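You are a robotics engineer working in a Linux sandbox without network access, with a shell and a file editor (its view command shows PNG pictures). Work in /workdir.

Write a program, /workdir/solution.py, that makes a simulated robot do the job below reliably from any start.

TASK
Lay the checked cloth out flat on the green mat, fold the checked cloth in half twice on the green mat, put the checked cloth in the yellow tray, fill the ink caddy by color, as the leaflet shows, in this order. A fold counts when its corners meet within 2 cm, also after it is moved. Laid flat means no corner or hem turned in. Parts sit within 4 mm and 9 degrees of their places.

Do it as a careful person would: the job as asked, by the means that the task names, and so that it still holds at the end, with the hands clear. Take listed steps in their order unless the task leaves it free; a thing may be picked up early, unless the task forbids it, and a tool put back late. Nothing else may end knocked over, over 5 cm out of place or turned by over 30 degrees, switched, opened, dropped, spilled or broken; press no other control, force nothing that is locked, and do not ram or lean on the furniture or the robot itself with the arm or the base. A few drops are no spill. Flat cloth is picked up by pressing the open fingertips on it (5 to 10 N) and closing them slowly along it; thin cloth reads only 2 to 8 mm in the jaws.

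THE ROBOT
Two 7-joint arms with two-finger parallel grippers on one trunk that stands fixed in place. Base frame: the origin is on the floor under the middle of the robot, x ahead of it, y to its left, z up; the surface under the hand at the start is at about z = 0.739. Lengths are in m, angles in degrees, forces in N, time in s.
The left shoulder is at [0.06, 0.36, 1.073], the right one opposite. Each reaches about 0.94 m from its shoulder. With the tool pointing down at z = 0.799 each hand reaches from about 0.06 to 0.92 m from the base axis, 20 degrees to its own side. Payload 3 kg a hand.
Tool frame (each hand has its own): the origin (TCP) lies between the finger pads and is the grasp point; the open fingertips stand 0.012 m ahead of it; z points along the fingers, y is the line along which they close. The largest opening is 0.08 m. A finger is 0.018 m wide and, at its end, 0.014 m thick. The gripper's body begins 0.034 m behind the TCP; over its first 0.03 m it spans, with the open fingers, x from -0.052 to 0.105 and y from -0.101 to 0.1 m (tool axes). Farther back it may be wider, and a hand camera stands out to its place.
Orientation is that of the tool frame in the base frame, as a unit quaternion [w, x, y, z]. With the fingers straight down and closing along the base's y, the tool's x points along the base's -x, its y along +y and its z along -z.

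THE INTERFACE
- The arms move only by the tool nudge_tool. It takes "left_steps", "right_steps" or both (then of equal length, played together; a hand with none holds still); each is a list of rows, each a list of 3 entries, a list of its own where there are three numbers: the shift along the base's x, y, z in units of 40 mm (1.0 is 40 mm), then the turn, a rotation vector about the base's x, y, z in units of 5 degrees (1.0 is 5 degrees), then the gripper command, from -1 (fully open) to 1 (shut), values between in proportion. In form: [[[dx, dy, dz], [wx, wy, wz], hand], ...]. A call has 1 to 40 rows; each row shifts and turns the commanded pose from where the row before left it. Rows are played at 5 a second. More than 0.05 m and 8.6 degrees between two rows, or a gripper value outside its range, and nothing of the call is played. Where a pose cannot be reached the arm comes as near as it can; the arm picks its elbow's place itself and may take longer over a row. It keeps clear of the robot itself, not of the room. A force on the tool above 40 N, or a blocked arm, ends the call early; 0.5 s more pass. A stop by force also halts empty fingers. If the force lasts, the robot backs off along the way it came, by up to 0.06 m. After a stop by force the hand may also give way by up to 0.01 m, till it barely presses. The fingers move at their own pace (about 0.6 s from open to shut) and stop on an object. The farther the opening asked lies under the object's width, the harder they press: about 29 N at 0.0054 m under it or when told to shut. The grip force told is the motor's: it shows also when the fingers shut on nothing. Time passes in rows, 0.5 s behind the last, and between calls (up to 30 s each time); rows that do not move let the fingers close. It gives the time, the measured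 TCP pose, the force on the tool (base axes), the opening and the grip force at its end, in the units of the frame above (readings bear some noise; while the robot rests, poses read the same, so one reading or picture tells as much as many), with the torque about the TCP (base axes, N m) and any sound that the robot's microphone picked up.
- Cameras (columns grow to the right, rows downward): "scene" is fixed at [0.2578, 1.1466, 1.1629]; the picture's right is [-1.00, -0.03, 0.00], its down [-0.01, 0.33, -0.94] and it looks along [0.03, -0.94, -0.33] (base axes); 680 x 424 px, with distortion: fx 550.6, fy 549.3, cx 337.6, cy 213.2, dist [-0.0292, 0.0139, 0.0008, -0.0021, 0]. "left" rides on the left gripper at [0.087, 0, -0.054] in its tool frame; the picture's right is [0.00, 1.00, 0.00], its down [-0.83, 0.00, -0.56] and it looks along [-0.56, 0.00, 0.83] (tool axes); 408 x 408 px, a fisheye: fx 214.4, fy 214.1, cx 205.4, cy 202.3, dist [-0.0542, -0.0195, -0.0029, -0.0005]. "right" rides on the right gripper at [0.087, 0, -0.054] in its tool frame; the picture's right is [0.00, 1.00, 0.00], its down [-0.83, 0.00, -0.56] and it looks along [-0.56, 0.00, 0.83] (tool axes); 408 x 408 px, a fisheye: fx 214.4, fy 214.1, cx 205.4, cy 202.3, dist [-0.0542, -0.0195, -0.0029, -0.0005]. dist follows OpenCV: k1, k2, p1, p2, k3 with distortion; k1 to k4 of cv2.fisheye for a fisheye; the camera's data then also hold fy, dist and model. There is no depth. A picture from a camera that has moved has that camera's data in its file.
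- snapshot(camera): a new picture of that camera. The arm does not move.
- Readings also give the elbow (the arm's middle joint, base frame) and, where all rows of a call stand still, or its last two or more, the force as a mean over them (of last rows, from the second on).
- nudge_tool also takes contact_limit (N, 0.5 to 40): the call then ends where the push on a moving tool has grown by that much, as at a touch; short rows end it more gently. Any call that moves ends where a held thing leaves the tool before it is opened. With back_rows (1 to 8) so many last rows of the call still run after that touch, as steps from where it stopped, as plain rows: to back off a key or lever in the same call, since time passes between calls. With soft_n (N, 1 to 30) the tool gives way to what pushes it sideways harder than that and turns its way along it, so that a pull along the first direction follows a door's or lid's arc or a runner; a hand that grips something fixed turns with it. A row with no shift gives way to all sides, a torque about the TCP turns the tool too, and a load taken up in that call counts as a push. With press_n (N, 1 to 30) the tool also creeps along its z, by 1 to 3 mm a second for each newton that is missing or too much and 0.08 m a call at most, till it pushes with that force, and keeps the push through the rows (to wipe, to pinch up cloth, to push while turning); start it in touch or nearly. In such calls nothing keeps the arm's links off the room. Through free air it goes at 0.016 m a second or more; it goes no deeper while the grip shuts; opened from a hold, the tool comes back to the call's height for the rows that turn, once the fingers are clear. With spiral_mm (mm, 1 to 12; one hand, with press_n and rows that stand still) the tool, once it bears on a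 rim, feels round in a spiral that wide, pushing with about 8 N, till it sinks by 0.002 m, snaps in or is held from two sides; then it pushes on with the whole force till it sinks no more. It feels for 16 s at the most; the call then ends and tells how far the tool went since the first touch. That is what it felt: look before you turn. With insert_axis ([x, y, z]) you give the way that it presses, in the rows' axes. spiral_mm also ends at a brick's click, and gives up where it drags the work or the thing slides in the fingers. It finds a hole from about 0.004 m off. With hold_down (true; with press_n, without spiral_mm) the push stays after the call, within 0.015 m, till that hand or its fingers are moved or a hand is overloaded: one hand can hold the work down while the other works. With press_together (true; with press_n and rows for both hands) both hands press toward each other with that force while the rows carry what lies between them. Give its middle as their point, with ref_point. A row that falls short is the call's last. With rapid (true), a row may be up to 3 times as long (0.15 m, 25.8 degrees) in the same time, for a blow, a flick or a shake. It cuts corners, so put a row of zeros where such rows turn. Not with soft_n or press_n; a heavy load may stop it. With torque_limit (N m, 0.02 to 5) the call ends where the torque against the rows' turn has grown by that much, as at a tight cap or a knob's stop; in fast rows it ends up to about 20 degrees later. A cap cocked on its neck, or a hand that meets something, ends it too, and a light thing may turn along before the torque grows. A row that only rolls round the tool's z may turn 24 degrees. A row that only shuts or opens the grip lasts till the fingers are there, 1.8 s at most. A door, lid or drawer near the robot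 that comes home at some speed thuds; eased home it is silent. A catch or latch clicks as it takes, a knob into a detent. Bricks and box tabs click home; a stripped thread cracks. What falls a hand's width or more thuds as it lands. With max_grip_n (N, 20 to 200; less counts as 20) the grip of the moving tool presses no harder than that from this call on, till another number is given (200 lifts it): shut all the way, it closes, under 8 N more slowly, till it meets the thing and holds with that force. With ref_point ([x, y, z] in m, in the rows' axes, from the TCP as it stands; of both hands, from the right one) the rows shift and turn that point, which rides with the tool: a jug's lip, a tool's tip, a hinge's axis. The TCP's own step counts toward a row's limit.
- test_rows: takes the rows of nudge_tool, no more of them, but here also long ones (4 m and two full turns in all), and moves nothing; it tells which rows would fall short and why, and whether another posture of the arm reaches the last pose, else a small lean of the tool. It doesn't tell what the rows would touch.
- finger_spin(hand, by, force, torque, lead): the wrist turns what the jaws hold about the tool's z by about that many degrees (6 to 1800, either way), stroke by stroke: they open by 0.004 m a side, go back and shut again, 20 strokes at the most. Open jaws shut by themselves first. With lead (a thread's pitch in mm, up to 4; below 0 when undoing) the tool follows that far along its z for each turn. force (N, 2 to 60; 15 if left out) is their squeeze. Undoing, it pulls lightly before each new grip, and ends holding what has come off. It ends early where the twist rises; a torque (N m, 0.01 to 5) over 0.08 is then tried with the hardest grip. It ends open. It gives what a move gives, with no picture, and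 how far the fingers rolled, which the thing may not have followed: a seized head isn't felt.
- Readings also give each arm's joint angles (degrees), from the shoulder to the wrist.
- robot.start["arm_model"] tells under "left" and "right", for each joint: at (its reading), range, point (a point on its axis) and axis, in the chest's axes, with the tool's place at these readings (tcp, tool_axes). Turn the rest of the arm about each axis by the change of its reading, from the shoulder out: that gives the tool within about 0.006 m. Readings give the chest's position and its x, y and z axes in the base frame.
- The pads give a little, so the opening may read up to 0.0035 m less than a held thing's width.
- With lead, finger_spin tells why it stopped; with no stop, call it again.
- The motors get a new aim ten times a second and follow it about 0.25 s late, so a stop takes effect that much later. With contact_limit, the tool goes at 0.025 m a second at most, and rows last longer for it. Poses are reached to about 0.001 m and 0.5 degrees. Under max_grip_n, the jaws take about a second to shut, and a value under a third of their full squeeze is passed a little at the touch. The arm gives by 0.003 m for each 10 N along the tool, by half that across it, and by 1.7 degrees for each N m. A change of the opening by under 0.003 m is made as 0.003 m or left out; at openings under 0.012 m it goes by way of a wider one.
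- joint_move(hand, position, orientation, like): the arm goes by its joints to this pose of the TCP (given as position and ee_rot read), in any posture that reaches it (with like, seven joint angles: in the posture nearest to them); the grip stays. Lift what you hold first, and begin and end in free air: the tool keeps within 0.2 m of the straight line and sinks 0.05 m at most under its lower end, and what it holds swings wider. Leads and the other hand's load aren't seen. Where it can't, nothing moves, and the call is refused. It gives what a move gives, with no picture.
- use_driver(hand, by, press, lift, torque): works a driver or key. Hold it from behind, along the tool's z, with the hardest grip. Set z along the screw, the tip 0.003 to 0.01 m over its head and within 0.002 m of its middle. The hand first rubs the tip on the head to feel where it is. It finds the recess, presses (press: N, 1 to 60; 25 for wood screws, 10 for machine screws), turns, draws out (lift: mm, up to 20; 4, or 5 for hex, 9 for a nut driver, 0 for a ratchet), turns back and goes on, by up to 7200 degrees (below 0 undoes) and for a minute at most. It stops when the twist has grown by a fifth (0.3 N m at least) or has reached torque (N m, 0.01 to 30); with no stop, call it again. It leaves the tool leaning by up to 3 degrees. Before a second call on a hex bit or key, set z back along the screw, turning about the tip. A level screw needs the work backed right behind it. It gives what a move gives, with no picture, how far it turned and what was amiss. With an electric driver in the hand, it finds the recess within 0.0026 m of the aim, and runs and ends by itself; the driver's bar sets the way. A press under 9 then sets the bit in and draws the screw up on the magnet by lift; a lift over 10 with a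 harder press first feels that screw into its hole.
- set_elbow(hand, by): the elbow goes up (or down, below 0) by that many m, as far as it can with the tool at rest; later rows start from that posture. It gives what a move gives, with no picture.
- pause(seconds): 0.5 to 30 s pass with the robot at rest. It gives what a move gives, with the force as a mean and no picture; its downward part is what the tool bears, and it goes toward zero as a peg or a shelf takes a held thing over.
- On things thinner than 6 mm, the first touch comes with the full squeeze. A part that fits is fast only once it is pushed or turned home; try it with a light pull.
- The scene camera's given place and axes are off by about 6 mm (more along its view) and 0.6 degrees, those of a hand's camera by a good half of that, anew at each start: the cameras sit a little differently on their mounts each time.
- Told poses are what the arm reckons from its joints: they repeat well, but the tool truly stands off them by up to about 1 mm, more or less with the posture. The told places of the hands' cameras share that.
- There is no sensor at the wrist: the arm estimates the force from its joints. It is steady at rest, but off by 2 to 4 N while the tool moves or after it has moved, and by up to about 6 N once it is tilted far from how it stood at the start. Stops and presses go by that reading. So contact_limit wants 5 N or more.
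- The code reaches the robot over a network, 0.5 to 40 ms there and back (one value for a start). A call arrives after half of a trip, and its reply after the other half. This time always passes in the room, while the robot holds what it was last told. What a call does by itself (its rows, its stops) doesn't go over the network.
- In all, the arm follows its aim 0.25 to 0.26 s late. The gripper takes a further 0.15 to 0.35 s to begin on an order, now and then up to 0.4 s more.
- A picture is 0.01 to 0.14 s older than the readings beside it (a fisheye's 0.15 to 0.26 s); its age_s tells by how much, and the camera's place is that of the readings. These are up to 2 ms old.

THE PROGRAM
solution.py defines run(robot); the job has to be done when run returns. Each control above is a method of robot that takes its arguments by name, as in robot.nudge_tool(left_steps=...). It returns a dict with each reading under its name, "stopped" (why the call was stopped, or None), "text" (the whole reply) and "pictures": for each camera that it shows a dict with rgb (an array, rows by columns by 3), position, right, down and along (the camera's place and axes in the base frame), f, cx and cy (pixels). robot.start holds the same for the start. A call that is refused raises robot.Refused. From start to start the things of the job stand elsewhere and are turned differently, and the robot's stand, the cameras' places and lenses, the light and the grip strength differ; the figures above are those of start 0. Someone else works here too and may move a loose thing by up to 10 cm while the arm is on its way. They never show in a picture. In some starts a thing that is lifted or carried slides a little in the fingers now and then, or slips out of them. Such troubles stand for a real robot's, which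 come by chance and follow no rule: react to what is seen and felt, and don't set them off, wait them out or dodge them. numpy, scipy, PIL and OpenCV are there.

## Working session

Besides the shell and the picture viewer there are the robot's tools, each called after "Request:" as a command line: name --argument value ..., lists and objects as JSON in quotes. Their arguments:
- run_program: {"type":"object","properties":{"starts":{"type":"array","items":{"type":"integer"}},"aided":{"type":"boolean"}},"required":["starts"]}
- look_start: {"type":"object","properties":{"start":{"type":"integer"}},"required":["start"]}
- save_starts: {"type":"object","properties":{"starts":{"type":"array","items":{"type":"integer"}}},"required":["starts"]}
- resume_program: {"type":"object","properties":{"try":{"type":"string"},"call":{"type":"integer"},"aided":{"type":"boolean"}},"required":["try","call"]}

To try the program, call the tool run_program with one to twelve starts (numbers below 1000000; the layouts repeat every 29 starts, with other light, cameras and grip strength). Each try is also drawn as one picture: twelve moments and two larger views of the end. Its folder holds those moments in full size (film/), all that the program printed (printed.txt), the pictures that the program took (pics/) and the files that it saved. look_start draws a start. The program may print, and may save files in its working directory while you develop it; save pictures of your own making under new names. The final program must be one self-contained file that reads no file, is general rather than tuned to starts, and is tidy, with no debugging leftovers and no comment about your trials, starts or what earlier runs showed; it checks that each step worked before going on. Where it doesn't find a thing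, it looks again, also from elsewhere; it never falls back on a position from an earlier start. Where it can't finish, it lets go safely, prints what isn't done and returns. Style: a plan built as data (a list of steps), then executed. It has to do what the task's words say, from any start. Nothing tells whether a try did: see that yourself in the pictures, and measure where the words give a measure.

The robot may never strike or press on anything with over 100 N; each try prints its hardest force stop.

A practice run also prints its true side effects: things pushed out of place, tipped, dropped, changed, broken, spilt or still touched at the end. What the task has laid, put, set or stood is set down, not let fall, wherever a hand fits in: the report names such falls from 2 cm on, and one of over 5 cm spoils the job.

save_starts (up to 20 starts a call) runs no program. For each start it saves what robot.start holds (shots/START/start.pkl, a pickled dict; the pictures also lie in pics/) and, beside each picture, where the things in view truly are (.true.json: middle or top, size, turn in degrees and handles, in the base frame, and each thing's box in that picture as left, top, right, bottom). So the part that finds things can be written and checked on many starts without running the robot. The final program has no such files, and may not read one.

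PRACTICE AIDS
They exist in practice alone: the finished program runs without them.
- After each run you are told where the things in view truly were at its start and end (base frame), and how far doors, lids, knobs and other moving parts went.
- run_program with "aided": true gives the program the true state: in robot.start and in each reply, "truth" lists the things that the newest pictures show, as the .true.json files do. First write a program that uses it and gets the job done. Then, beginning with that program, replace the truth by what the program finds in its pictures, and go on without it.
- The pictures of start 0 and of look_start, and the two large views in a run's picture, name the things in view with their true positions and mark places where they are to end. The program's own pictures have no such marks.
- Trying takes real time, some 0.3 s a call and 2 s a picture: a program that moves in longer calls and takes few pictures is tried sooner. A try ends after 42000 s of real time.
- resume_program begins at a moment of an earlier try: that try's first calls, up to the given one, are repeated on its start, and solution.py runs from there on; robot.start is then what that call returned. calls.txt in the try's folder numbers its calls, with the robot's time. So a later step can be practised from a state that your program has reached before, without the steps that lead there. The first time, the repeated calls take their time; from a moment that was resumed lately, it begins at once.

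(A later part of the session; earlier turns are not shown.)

```bash
cd /workdir && wc -l src/*.py exp/*.py | tail -60 && cat src/00_head.py src/10_geometry.py src/20_camera.py
```

```text
    30 src/00_head.py
   169 src/10_geometry.py
    76 src/20_camera.py
   120 src/30_arms.py
   229 src/40_table.py
   108 src/50_sight.py
   272 src/60_cloth.py
   305 src/70_parts.py
   371 src/80_caddy.py
   144 exp/base0.py
   103 exp/dev.py
    24 exp/devp.py
    30 exp/e1.py
    12 exp/e10.py
     5 exp/e11.py
    13 exp/e12.py
    21 exp/e13.py
     6 exp/e14.py
    18 exp/e15.py
    12 exp/e16.py
    15 exp/e17.py
    21 exp/e18.py
    17 exp/e19.py
    29 exp/e2.py
     3 exp/e20.py
     6 exp/e21.py
    35 exp/e22.py
     5 exp/e23.py
    27 exp/e24.py
    19 exp/e25.py
    17 exp/e26.py
    15 exp/e27.py
    13 exp/e3.py
    34 exp/e30.py
     9 exp/e31.py
    22 exp/e4.py
    19 exp/e5.py
    16 exp/e6.py
    23 exp/e7.py
    13 exp/e8.py
    19 exp/e9.py
    41 exp/lib1.py
  2486 total
"""Lay out, fold twice and stow the checked cloth, then fill the ink caddy by colour.

Lengths are in metres and angles in degrees, in the robot's base frame.
"""
from dataclasses import dataclass
from functools import cache
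from itertools import product

import cv2
import numpy as np
from scipy import ndimage
from scipy.optimize import least_squares, minimize
from scipy.spatial import cKDTree
from scipy.spatial.transform import Rotation

HANDS = ("left", "right")
OTHER = {"left": "right", "right": "left"}
SIDE = {"left": 1.0, "right": -1.0}
UP = np.array([0.0, 0.0, 1.0])
ROUGH_TABLE_Z = 0.739
FULL_OPENING = 0.08
FINGERTIP = 0.013
FINGER_WIDTH = 0.018
FINGER_THICKNESS = 0.014


class Trouble(Exception):
    """Something did not go as it should."""


# ---------------------------------------------------------------- geometry

def unit(v):
    v = np.asarray(v, float)
    return v / max(np.linalg.norm(v), 1e-12)


def heading(angle):
    return np.array([np.cos(np.radians(angle)), np.sin(np.radians(angle))])


def angle_of(v):
    return float(np.degrees(np.arctan2(v[1], v[0])))


def wrap(angle, period=360.0):
    return (angle + period / 2) % period - period / 2


def left_of(v):
    return np.array([-v[1], v[0]])


def at(xy, z):
    """Points of the plan view, lifted to the height z."""
    xy = np.asarray(xy, float)[..., :2]
    return np.concatenate([xy, np.broadcast_to(np.asarray(z, float)[..., None], xy[..., :1].shape)], -1)


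def turn(axis, angle):
    return Rotation.from_rotvec(unit(axis) * np.radians(angle))


def facing(yaw, lean=0.0):
    """Fingers down with the camera behind them, seen along yaw; lean swings the fingertips ahead."""
    return turn(UP, yaw) * turn([0, 1, 0], 180.0 - lean)


@dataclass
class Pose:
    p: np.ndarray
    r: Rotation

    def shifted(self, shift):
        return Pose(self.p + shift, self.r)

    def raised(self, height):
        return self.shifted(UP * height)

    def turned(self, swing, pivot):
        return Pose(pivot + swing.apply(self.p - pivot), swing * self.r)

    def towards(self, other, share):
        swing = (other.r * self.r.inv()).as_rotvec()
        return Pose(self.p + (other.p - self.p) * share, Rotation.from_rotvec(swing * share) * self.r)

    def gap(self, other):
        """Distance and angle to another pose."""
        return np.linalg.norm(other.p - self.p), np.degrees((other.r * self.r.inv()).magnitude())

    @property
    def yaw(self):
        return wrap(angle_of(self.r.apply([0, 1, 0])) - 90.0)

    @property
    def tip(self):
        return self.p + self.r.apply(UP) * FINGERTIP


def on_tips(xy, z, r):
    """The pose that has the fingertips over xy and their lowest edge at the height z."""
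    edge = FINGER_WIDTH / 2 * abs(r.apply([1, 0, 0])[2])
    return Pose(at(xy, z + edge) - r.apply(UP) * FINGERTIP, r)


@dataclass
class Rect:
    """A rectangle in the plan view; size[0] lies along yaw."""
    centre: np.ndarray
    size: np.ndarray
    yaw: float

    @property
    def axes(self):
        return np.array([heading(self.yaw), heading(self.yaw + 90)])

    def world(self, local):
        return self.centre + np.asarray(local, float) @ self.axes

    def local(self, xy):
        return (np.asarray(xy, float)[..., :2] - self.centre) @ self.axes.T

    def corners(self):
        return self.world(np.array([[1, 1], [-1, 1], [-1, -1], [1, -1]]) * self.size / 2)

    def inset(self, xy):
        """How far points lie inside the rectangle; below 0 for those outside."""
        return (self.size / 2 - np.abs(self.local(xy))).min(-1)

    def seen_along(self, yaw):
        """The same rectangle, described by the side that runs most nearly along yaw."""
        quarters = round(wrap(yaw - self.yaw) / 90)
        return Rect(self.centre, self.size[::-1] if quarters % 2 else self.size, wrap(self.yaw + 90 * quarters))

    @staticmethod
    def around(points):
        centre, size, yaw = cv2.minAreaRect(np.asarray(points, np.float32) * 1000)
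        return Rect(np.array(centre) / 1000, np.array(size) / 1000, yaw)

    @staticmethod
    def along(outline):
        """The rectangle whose sides follow an outline best."""
        box = Rect.around(outline)

        def varied(v):
            return Rect(box.centre + v[:2] / 1000, box.size + v[2:4] / 1000, box.yaw + v[4])

        return varied(least_squares(lambda v: varied(v).inset(outline) * 1000, np.zeros(5), loss="soft_l1").x)


class Grid:
    """A raster over a rectangle of the plan view."""

    def __init__(self, rect, cell):
        self.rect, self.cell = rect, cell
        self.shape = tuple(np.round(rect.size / cell).astype(int))
        self.xy = self.world(np.stack(np.indices(self.shape), -1))

    def world(self, index):
        return self.rect.world((np.asarray(index) - (np.array(self.shape) - 1) / 2) * self.cell)

    def index(self, xy):
        return self.rect.local(xy) / self.cell + (np.array(self.shape) - 1) / 2

    def read(self, raster, xy):
        """The raster's values at points; 0 outside it."""
        index = self.index(xy)
        values = ndimage.map_coordinates(raster.astype(np.float32), index.reshape(-1, 2).T, order=1)
        return values.reshape(index.shape[:-1])

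    def disc(self, radius):
        across = 2 * max(1, round(radius / self.cell)) + 1
        return cv2.getStructuringElement(cv2.MORPH_ELLIPSE, (across, across))

    def grown(self, mask, radius):
        """The mask widened by radius, or narrowed where that is below 0."""
        operation = cv2.dilate if radius > 0 else cv2.erode
        return operation(mask.astype(np.uint8), self.disc(abs(radius)), borderValue=0) > 0

    def closed(self, mask, radius):
        return self.grown(self.grown(mask, radius), -radius)

    def opened(self, mask, radius):
        return self.grown(self.grown(mask, -radius), radius)

    def area(self, mask):
        return mask.sum() * self.cell ** 2

    def patches(self, mask, least_area):
        """The connected parts of a mask, the largest first."""
        labels, _ = ndimage.label(mask)
        sizes = np.bincount(labels.ravel())[1:] * self.cell ** 2
        return [labels == k + 1 for k in np.argsort(-sizes) if sizes[k] >= least_area]

    def outline(self, mask):
        contours, _ = cv2.findContours(mask.astype(np.uint8), cv2.RETR_EXTERNAL, cv2.CHAIN_APPROX_NONE)
        return self.world(max(contours, key=len)[:, 0, ::-1])


# ---------------------------------------------------------------- cameras

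MOUNT_SPREAD = np.array([0.003] * 3 + [0.005] * 3)


class Picture:
    """A hand camera's picture. The mount corrects the camera's told place: a shift and a turn in its own axes."""
    WIDEST_RAY = 1.03
    BODY_SLOPE = 0.34
    FINGER_BOXES = ((0.011, -0.002, 0.017, -0.011, 0.015), (0.014, 0.001, 0.030, -0.040, -0.008))

    def __init__(self, data, tool, opening, mount):
        self.data, self.tool, self.opening = data, tool, opening
        self.rgb = np.asarray(data["rgb"], np.float32)
        self.focal = np.array([data["f"], data["fy"]])
        self.middle = np.array([data["cx"], data["cy"]])
        self.angles = np.linspace(0, 1.3, 400)
        self.radii = self.angles * np.polyval([*data["dist"][::-1], 1.0], self.angles ** 2)
        self.remount(mount)
        self.clear = self.unhidden_pixels()

    def remount(self, mount):
        told = Rotation.from_matrix(np.array([self.data[k] for k in ("right", "down", "along")]).T)
        self.eye = np.asarray(self.data["position"]) + told.apply(mount[:3])
        self.axes = (told * Rotation.from_rotvec(mount[3:])).as_matrix()

    def pixels(self, points):
        seen = (np.asarray(points) - self.eye) @ self.axes
        off_axis = np.maximum(np.hypot(seen[..., 0], seen[..., 1]), 1e-9)
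        radius = np.interp(np.arctan2(off_axis, seen[..., 2]), self.angles, self.radii, right=3.0)
        return self.middle + self.focal * seen[..., :2] * (radius / off_axis)[..., None]

    def rays(self, pixels):
        spread = (np.asarray(pixels, float) - self.middle) / self.focal
        radius = np.maximum(np.linalg.norm(spread, axis=-1, keepdims=True), 1e-9)
        angle = np.interp(radius, self.radii, self.angles)
        return np.concatenate([spread / radius * np.sin(angle), np.cos(angle)], -1) @ self.axes.T

    def on_level(self, pixels, z):
        rays = self.rays(pixels)
        return self.eye + rays * ((z - self.eye[2]) / np.minimum(rays[..., 2:], -1e-3))

    def unhidden_pixels(self):
        """The pixels inside the lens's circle that neither the fingers nor the gripper's body cover."""
        clear = np.zeros(self.rgb.shape[:2], np.uint8)
        radius = self.focal[0] * np.interp(self.WIDEST_RAY, self.angles, self.radii)
        cv2.circle(clear, tuple(np.round(self.middle).astype(int).tolist()), int(radius), 1, -1)
        for side, (half, inner, outer, back, front) in product((1, -1), self.FINGER_BOXES):
            box = np.array(list(product((-half, half), (inner, outer), (back, front))))
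            box[:, 1] = side * (box[:, 1] + self.opening / 2)
            corners = self.pixels(self.tool.p + self.tool.r.apply(box))
            cv2.fillConvexPoly(clear, cv2.convexHull(np.round(corners).astype(np.int32)), 0)
        rays = self.rays(np.stack(np.indices(clear.shape)[::-1], -1)) @ self.tool.r.as_matrix()
        clear[rays[..., 2] < -self.BODY_SLOPE * rays[..., 0]] = 0
        return clear

    def colours(self, points):
        """The colours seen at a 2-D array of points, and which of the points are in view."""
        pixels = self.pixels(points).astype(np.float32)
        return (cv2.remap(self.rgb, pixels, None, cv2.INTER_LINEAR, borderMode=cv2.BORDER_REPLICATE),
                cv2.remap(self.clear, pixels, None, cv2.INTER_NEAREST) > 0)


def plan_view(pictures, grid, z):
    """The level z as seen from above, each spot taken from the camera nearest to it."""
    rgb = np.zeros(grid.shape + (3,), np.float32)
    best = np.full(grid.shape, np.inf)
    points = at(grid.xy, z)
    for picture in pictures:
        colours, seen = picture.colours(points)
        distance = np.where(seen, np.linalg.norm(points - picture.eye, axis=-1), np.inf)
        rgb[distance < best] = colours[distance < best]
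        best = np.minimum(best, distance)
    return rgb, np.isfinite(best)
```

```bash
cd /workdir && cat src/30_arms.py src/40_table.py
```

```text
# ---------------------------------------------------------------- arms

class Arms:
    """Moves the two hands by absolute poses and openings, and takes their cameras' pictures."""
    ROW_TIME = 0.2
    WRIST_BACK, WRIST_ASIDE = 0.207, 0.088
    STRETCH_RANGE = (0.235, 0.712)

    def __init__(self, robot):
        self.robot = robot
        self.state = robot.start
        chest = np.array(robot.start["chest position"])
        self.shoulder = {h: chest + [0.06, 0.36 * SIDE[h], 0.0] for h in HANDS}
        self.asked_opening = {h: FULL_OPENING for h in HANDS}
        self.mount = {h: np.zeros(6) for h in HANDS}

    def pose(self, hand):
        w, x, y, z = self.state[hand + "_ee_rot"]
        return Pose(np.array(self.state[hand + "_position"]), Rotation.from_quat([x, y, z, w]))

    def opening(self, hand):
        return self.state[hand + "_opening"]

    def picture(self, hand):
        data = self.robot.snapshot(camera=hand)["pictures"][hand]
        return Picture(data, self.pose(hand), self.opening(hand), self.mount[hand])

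    def bearing(self, hand, xy):
        return angle_of(np.asarray(xy)[:2] - self.shoulder[hand][:2])

    def twist(self, hand, pose):
        """How far the wrist is rolled from the middle of its range."""
        return wrap(pose.yaw - self.bearing(hand, pose.p) + 45 * SIDE[hand])

    def reserve(self, hand, *poses):
        """How much reach is left at the worst of the poses; below 0 where one is out of reach."""
        least = np.inf
        for pose in poses:
            x, y, z = pose.r.inv().apply(self.shoulder[hand] - pose.p)
            stretch = np.hypot(np.hypot(x, y) - self.WRIST_ASIDE, z + self.WRIST_BACK)
            least = min(least, stretch - self.STRETCH_RANGE[0], self.STRETCH_RANGE[1] - stretch,
                        (152 - abs(self.twist(hand, pose))) * 0.004)
        return least

    def within_reach(self, hand, pose, reserve=0.02):
        """The pose, shifted along the line from the shoulder as little as it takes to reach it."""
        outward = at(heading(self.bearing(hand, pose.p)), 0)
        options = (pose.shifted(outward * shift) for shift in sorted(np.arange(-100, 60) * 0.005, key=abs))
        return next((option for option in options if self.reserve(hand, option) >= reserve), pose)

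    def play(self, tracks, **options):
        """Plays a list of (pose, opening) for each hand, a row for each entry. Tells why it stopped, if it did."""
        rows = {}
        for hand, track in tracks.items():
            before = [self.pose(hand)] + [pose for pose, _ in track]
            rows[hand] = [[((pose.p - last.p) / 0.04).tolist(),
                           ((pose.r * last.r.inv()).as_rotvec(degrees=True) / 5).tolist(),
                           float(np.clip(1 - 2 * opening / FULL_OPENING, -1, 1))]
                          for last, (pose, opening) in zip(before, track)]
            self.asked_opening[hand] = track[-1][1]
        for first in range(0, max(map(len, rows.values())), 40):
            steps = {hand + "_steps": rows[hand][first:first + 40] for hand in rows}
            self.state = self.robot.nudge_tool(**steps, **options)
            if self.state["stopped"]:
                break
        return self.state["stopped"]

    def between(self, hand, start, goal, share):
        """A pose on the way to the goal, with the wrist rolling the way round that its range allows."""
        roll = (self.twist(hand, goal) - self.twist(hand, start)
                + wrap(self.bearing(hand, goal.p) - self.bearing(hand, start.p)))
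        if abs(wrap(goal.yaw - start.yaw)) < 20:
            roll = wrap(goal.yaw - start.yaw)
        pose = start.towards(Pose(goal.p, turn(UP, -roll) * goal.r), share)
        return Pose(pose.p, turn(UP, roll * share) * pose.r)

    def glide(self, goals, speed=0.2, opening=None, **options):
        """One straight move of each given hand, easing off at the end. Tells why it stopped, if it did."""
        starts = {hand: self.pose(hand) for hand in goals}
        rows = 1.0
        for hand, goal in goals.items():
            distance, angle = starts[hand].gap(self.between(hand, starts[hand], goal, 0.1))
            rows = max(rows, 10 * distance / (speed * self.ROW_TIME), 10 * angle / 7.5)
        pace = np.ones(int(np.ceil(rows)))
        if speed > 0.06 and rows > 1:
            pace = np.r_[0.5, pace[1:], 0.45, 0.15]
        shares = np.cumsum(pace) / pace.sum()
        return self.play({hand: [(self.between(hand, starts[hand], goal, share),
                                  self.asked_opening[hand] if opening is None else opening) for share in shares]
                          for hand, goal in goals.items()}, **options)

    def move(self, goals, speed=0.2, opening=None, within=0.004):
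        """Brings each given hand to its goal, or raises Trouble."""
        for _ in range(3):
            stopped = self.glide(goals, speed, opening)
            gaps = np.array([self.pose(hand).gap(goal) for hand, goal in goals.items()]).max(0)
            if gaps[0] <= within and gaps[1] <= 0.5 + 400 * within:
                return
            if stopped and "force" in stopped:
                raise Trouble("a hand met something on its way")
        if gaps[0] > within + 0.006 or gaps[1] > 5:
            raise Trouble("a hand cannot reach its goal")

    def lift(self, hands, height, speed=0.15):
        self.move({hand: self.pose(hand).raised(height) for hand in hands}, speed, within=0.01)

    def set_opening(self, hands, opening, **options):
        return self.play({hand: [(self.pose(hand), opening)] for hand in hands}, **options)

    def swing_elbow_out(self, hand):
        """Close to the shoulder, the arm presses steadily only with its elbow low."""
        above = self.state[hand + "_elbow"][2] - self.shoulder[hand][2]
        if np.linalg.norm((self.pose(hand).p - self.shoulder[hand])[:2]) < 0.42 and above > 0.18:
            self.state = self.robot.set_elbow(hand=hand, by=0.16 - above)

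    def touch_down(self, hand, goal, force=5.0, speed=0.015):
        """Goes slowly towards the goal until the hand meets something; tells whether it did."""
        return bool(self.glide({hand: goal}, speed, contact_limit=force))


# ---------------------------------------------------------------- colours

def greenness(rgb):
    red, green, blue = np.moveaxis(rgb, -1, 0)
    return np.where(green > 0.95 * blue, (green - red) / (green + red + 12), 0.0)


def redness(rgb):
    red, green, blue = np.moveaxis(rgb, -1, 0)
    return (red - green - np.maximum(green - blue, 0)) / (red + green + 12)


def yellowness(rgb):
    red, green, blue = np.moveaxis(rgb, -1, 0)
    return (np.minimum(red, green) - blue - 0.5 * np.abs(red - green)) / (green + blue + 12)


def blueness(rgb):
    red, green, blue = np.moveaxis(rgb, -1, 0)
    return np.where(blue > green, (blue - red) / (blue + red + 12), 0.0)


def without_cast(rgb, bare_table):
    """The colours rescaled so that the bare table, which covers much of the given mask, is grey."""
    samples = rgb[bare_table]
    if len(samples) < 30:
        return rgb
    paleness = samples.min(1)
    pale = samples[paleness >= np.percentile(paleness, 60)]
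    unclipped = pale[pale.max(1) < 250]
    white = np.median(unclipped if len(unclipped) > 0.2 * len(pale) else pale, 0) + 1
    return rgb * (white.mean() / white)


# ---------------------------------------------------------------- table and mat

MAT_SIZE = np.array([0.37, 0.41])
MAT_THICKNESS = 0.002


def rough_mat(pictures):
    """The mat's place from its green, or None where too little of it shows."""
    grid = Grid(Rect(np.array([0.62, 0.0]), np.array([1.0, 2.0]), 0.0), 0.005)
    green, other = np.zeros(grid.shape, bool), np.zeros(grid.shape, bool)
    for picture in pictures:
        rgb, seen = picture.colours(at(grid.xy, ROUGH_TABLE_Z))
        green |= seen & (greenness(rgb) > 0.15)
        other |= seen & ~grid.closed(redness(rgb) > 0.2, 0.02)
    patches = grid.patches(grid.opened(green, 0.01), 0.4 * MAT_SIZE.prod())
    if not patches:
        return None
    votes = cv2.GaussianBlur(np.where(patches[0], 1.0, -1.0 * other), (0, 0), 1.0)
    spots = Grid(Rect(np.zeros(2), MAT_SIZE, 0.0), 0.005).xy
    box = Rect.around(grid.xy[patches[0]]).seen_along(0)

    def placed(v):
        return Rect(box.centre + v[:2] / 100, MAT_SIZE, box.yaw + v[2])

    return placed(minimize(lambda v: -grid.read(votes, placed(v).world(spots)).mean(), np.zeros(3),
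                           method="Nelder-Mead", options={"initial_simplex": np.vstack([np.zeros(3), np.eye(3)])}).x)


def mat_edge_pixels(picture):
    """Where the mat's green meets the bare table, to a fraction of a pixel."""
    rgb = cv2.GaussianBlur(picture.rgb, (0, 0), 0.8)
    green = ndimage.binary_opening(greenness(rgb) > 0.13, iterations=2)
    spoilt = ndimage.binary_dilation((redness(rgb) > 0.2) | (picture.clear == 0), iterations=7)
    rim = np.argwhere(green & ~ndimage.binary_erosion(green) & ~spoilt)
    outward = -np.stack(np.gradient(ndimage.gaussian_filter(green * 1.0, 2.5)), -1)[tuple(rim.T)]
    outward /= np.maximum(np.linalg.norm(outward, axis=1, keepdims=True), 1e-9)
    steps = np.linspace(-3.5, 4.5, 17)
    profile = ndimage.map_coordinates(rgb[..., 0], (rim + steps[:, None, None] * outward).T, order=1)
    dark, light = profile[:, :1], profile[:, -1:]
    rise = np.clip((profile - dark) / np.maximum(light - dark, 1), 0, 1)
    edge = rim + outward * (steps[-1] + 0.25 - 0.5 * rise.sum(1, keepdims=True))
    return edge[light[:, 0] > 1.8 * dark[:, 0], ::-1]


class Table:
    """Knows where the mat lies and how high, and brings the hands and their cameras about over it."""

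    def __init__(self, arms):
        self.arms = arms
        self.mat = None
        self.mat_z = ROUGH_TABLE_Z + MAT_THICKNESS

    @property
    def z(self):
        return self.mat_z - MAT_THICKNESS

    def shortfall(self, hand, spots, r):
        """How much reach the hand lacks to work at all the spots with this orientation."""
        poses = [on_tips(xy, self.mat_z + height, r) for xy in spots for height in (0.0, 0.1)]
        return max(0.018 - self.arms.reserve(hand, *poses), 0.0)

    def leaning(self, hand, spots, yaw, lean=0.0):
        """The orientation along yaw, as near to the given lean as lets the hand work at all the spots."""
        leans = sorted(range(-40, 23, 2), key=lambda other: abs(other - lean))
        return min((facing(yaw, other) for other in leans), key=lambda r: self.shortfall(hand, spots, r))

    def stance(self, spots, yaws, hands=HANDS):
        """The hand that suits work at the spots best, and its orientation at each: along one of the yaws or against it."""
        def strain(option):
            hand, rs = option
            twist = max(abs(self.arms.twist(hand, on_tips(xy, self.z, r))) for xy, r in zip(spots, rs))
            distance = np.linalg.norm(np.mean(spots, 0) - self.arms.shoulder[hand][:2])
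            return (max(200 * self.shortfall(hand, [xy], r) + 8 * (1 + r.apply(UP)[2]) for xy, r in zip(spots, rs))
                    + (twist / 150) ** 2 + abs(distance - 0.5))

        return min(((hand, [self.leaning(hand, [xy], yaw + flip) for xy in spots])
                    for hand, yaw, flip in product(hands, yaws, (0, 180))), key=strain)

    def rest_pose(self, hand, clear_of):
        """A place for an idle hand, up and well to its own side of the given point."""
        aside = np.clip(SIDE[hand] * clear_of[1] + 0.42, 0.30, 0.85)
        xy = np.array([0.38, SIDE[hand] * aside])
        return Pose(at(xy, self.z + 0.27), facing(self.arms.bearing(hand, xy)))

    def make_room(self, hand, xy):
        """Takes the other hand out of the way of work at xy."""
        other = OTHER[hand]
        now, rest = self.arms.pose(other), self.rest_pose(other, xy)
        if SIDE[other] * (rest.p[1] - now.p[1]) > 0.07:
            self.travel({other: rest})

    def travel(self, goals, opening=None, clearance=0.11, speed=0.24):
        """Takes hands to their goals, keeping that high over the table on the way."""
        def lifted(pose):
            return pose.raised(max(0.0, self.z + clearance - pose.p[2]))

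        starts = {hand: self.arms.pose(hand) for hand in goals}
        if any(pose.p[2] < self.z + clearance - 0.01 for pose in starts.values()):
            self.arms.move({hand: lifted(pose) for hand, pose in starts.items()}, speed, within=0.01)
        for hand, goal in goals.items():
            self.turn_within_reach(hand, lifted(goal), speed)
        self.arms.move({hand: lifted(pose) for hand, pose in goals.items()}, speed, opening, within=0.008)
        if any(pose.p[2] < self.z + clearance for pose in goals.values()):
            self.arms.move(goals, min(speed, 0.15))

    def turn_within_reach(self, hand, goal, speed):
        """Where the straight way to the goal leaves the arm's reach, turns the hand at an easy distance first."""
        arms, start = self.arms, self.arms.pose(hand)
        if arms.reserve(hand, *(arms.between(hand, start, goal, share) for share in np.linspace(0.1, 0.9, 9))) < 0:
            easy = arms.shoulder[hand][:2] + 0.55 * heading(arms.bearing(hand, (start.p + goal.p) / 2))
            for r in (start.r, goal.r):
                arms.move({hand: Pose(at(easy, max(start.p[2], goal.p[2])), r)}, speed, within=0.02)

    def look_from(self, hand, pose):
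        pose = self.arms.within_reach(hand, pose)
        self.make_room(hand, pose.p)
        self.travel({hand: pose}, FULL_OPENING if self.arms.asked_opening[hand] else 0.0)
        return self.arms.picture(hand)

    def look_at(self, hand, xy, height, yaw=None, lean=-12.0):
        """A picture of the spot xy from about that height."""
        yaw = self.arms.bearing(hand, xy) if yaw is None else yaw
        r = facing(yaw, lean)
        eye = at(xy - heading(yaw) * 0.05 * height, self.z + height)
        return self.look_from(hand, Pose(eye - r.apply([0.087, 0.0, -0.054]), r))

    def nearer_hand(self, xy):
        return min(HANDS, key=lambda hand: abs(np.linalg.norm(xy - self.arms.shoulder[hand][:2]) - 0.45))

    def find_mat(self):
        arms = self.arms
        pictures = [arms.picture(hand) for hand in HANDS]
        for aside in (0.22, 0.6, None):
            self.mat = rough_mat(pictures)
            if self.mat is not None:
                return
            if aside is not None:
                self.travel({h: Pose(np.array([0.45, aside * SIDE[h], 1.15]), facing(0)) for h in HANDS})
                pictures += [arms.picture(hand) for hand in HANDS]
        raise Trouble("the green mat is not to be seen")

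    def survey(self):
        """Finds the mat, feels its height, and learns from its edges how the cameras sit on the hands."""
        self.find_mat()
        feeler = self.nearer_hand(self.mat.centre)
        views = {}
        for hand in (OTHER[feeler], feeler):
            bearing = self.arms.bearing(hand, self.mat.centre)
            views[hand] = [self.look_at(hand, self.mat.centre, height, bearing + swing * SIDE[hand], lean)
                           for height, swing, lean in ((0.24, 50, -20), (0.32, 0, -10), (0.18, -30, 5),
                                                       (0.22, -100, -15))]
        self.fit_cameras(views, height_felt=False)
        self.feel_mat(feeler, views[feeler])
        self.fit_cameras(views, height_felt=True)

    def feel_mat(self, hand, pictures):
        grid = Grid(self.mat, 0.005)
        rgb, _ = plan_view(pictures, grid, self.mat_z)
        room = ndimage.distance_transform_edt(np.pad(grid.closed(greenness(rgb) > 0.12, 0.005), 1))[1:-1, 1:-1]
        spot = grid.world(np.unravel_index(room.argmax(), room.shape))
        pose = Pose(at(spot, self.mat_z + FINGERTIP), facing(self.arms.pose(hand).yaw))
        self.travel({hand: pose.raised(0.018)}, opening=0.02)
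        if not self.arms.touch_down(hand, pose.raised(-0.02)):
            raise Trouble("the mat is not where it was seen")
        self.mat_z = self.arms.pose(hand).p[2] - FINGERTIP
        self.arms.lift([hand], 0.1)

    def fit_cameras(self, views, height_felt):
        edges = {hand: [mat_edge_pixels(picture) for picture in views[hand]] for hand in HANDS}

        def unpack(v):
            mat = Rect(self.mat.centre + v[:2] * 0.01, MAT_SIZE + v[4] * 0.001, self.mat.yaw + v[2])
            z = self.mat_z + (0.0 if height_felt else v[3] * 0.01)
            return mat, z, dict(zip(HANDS, v[5:].reshape(2, 6) * MOUNT_SPREAD))

        def misses(v):
            mat, z, mounts = unpack(v)
            out = []
            for hand in HANDS:
                for picture, pixels in zip(views[hand], edges[hand]):
                    picture.remount(mounts[hand])
                    points = picture.on_level(pixels, z)
                    pixel_size = ((points - picture.eye) ** 2).sum(1) / (picture.eye[2] - z) / picture.focal[0]
                    out.append(mat.inset(points) / pixel_size)
            return np.concatenate(out)

        v = np.zeros(17)
        for gate, scale in ((15.0, 2.0), (2.0, 0.4)):
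            near = np.abs(misses(v)) < gate
            if near.sum() < 600:
                raise Trouble("the mat's edges are not to be made out")
            v = least_squares(lambda v: np.r_[misses(v)[near], 0.3 * v], v, loss="soft_l1", f_scale=scale).x
        self.mat, self.mat_z, self.arms.mount = unpack(v)
```

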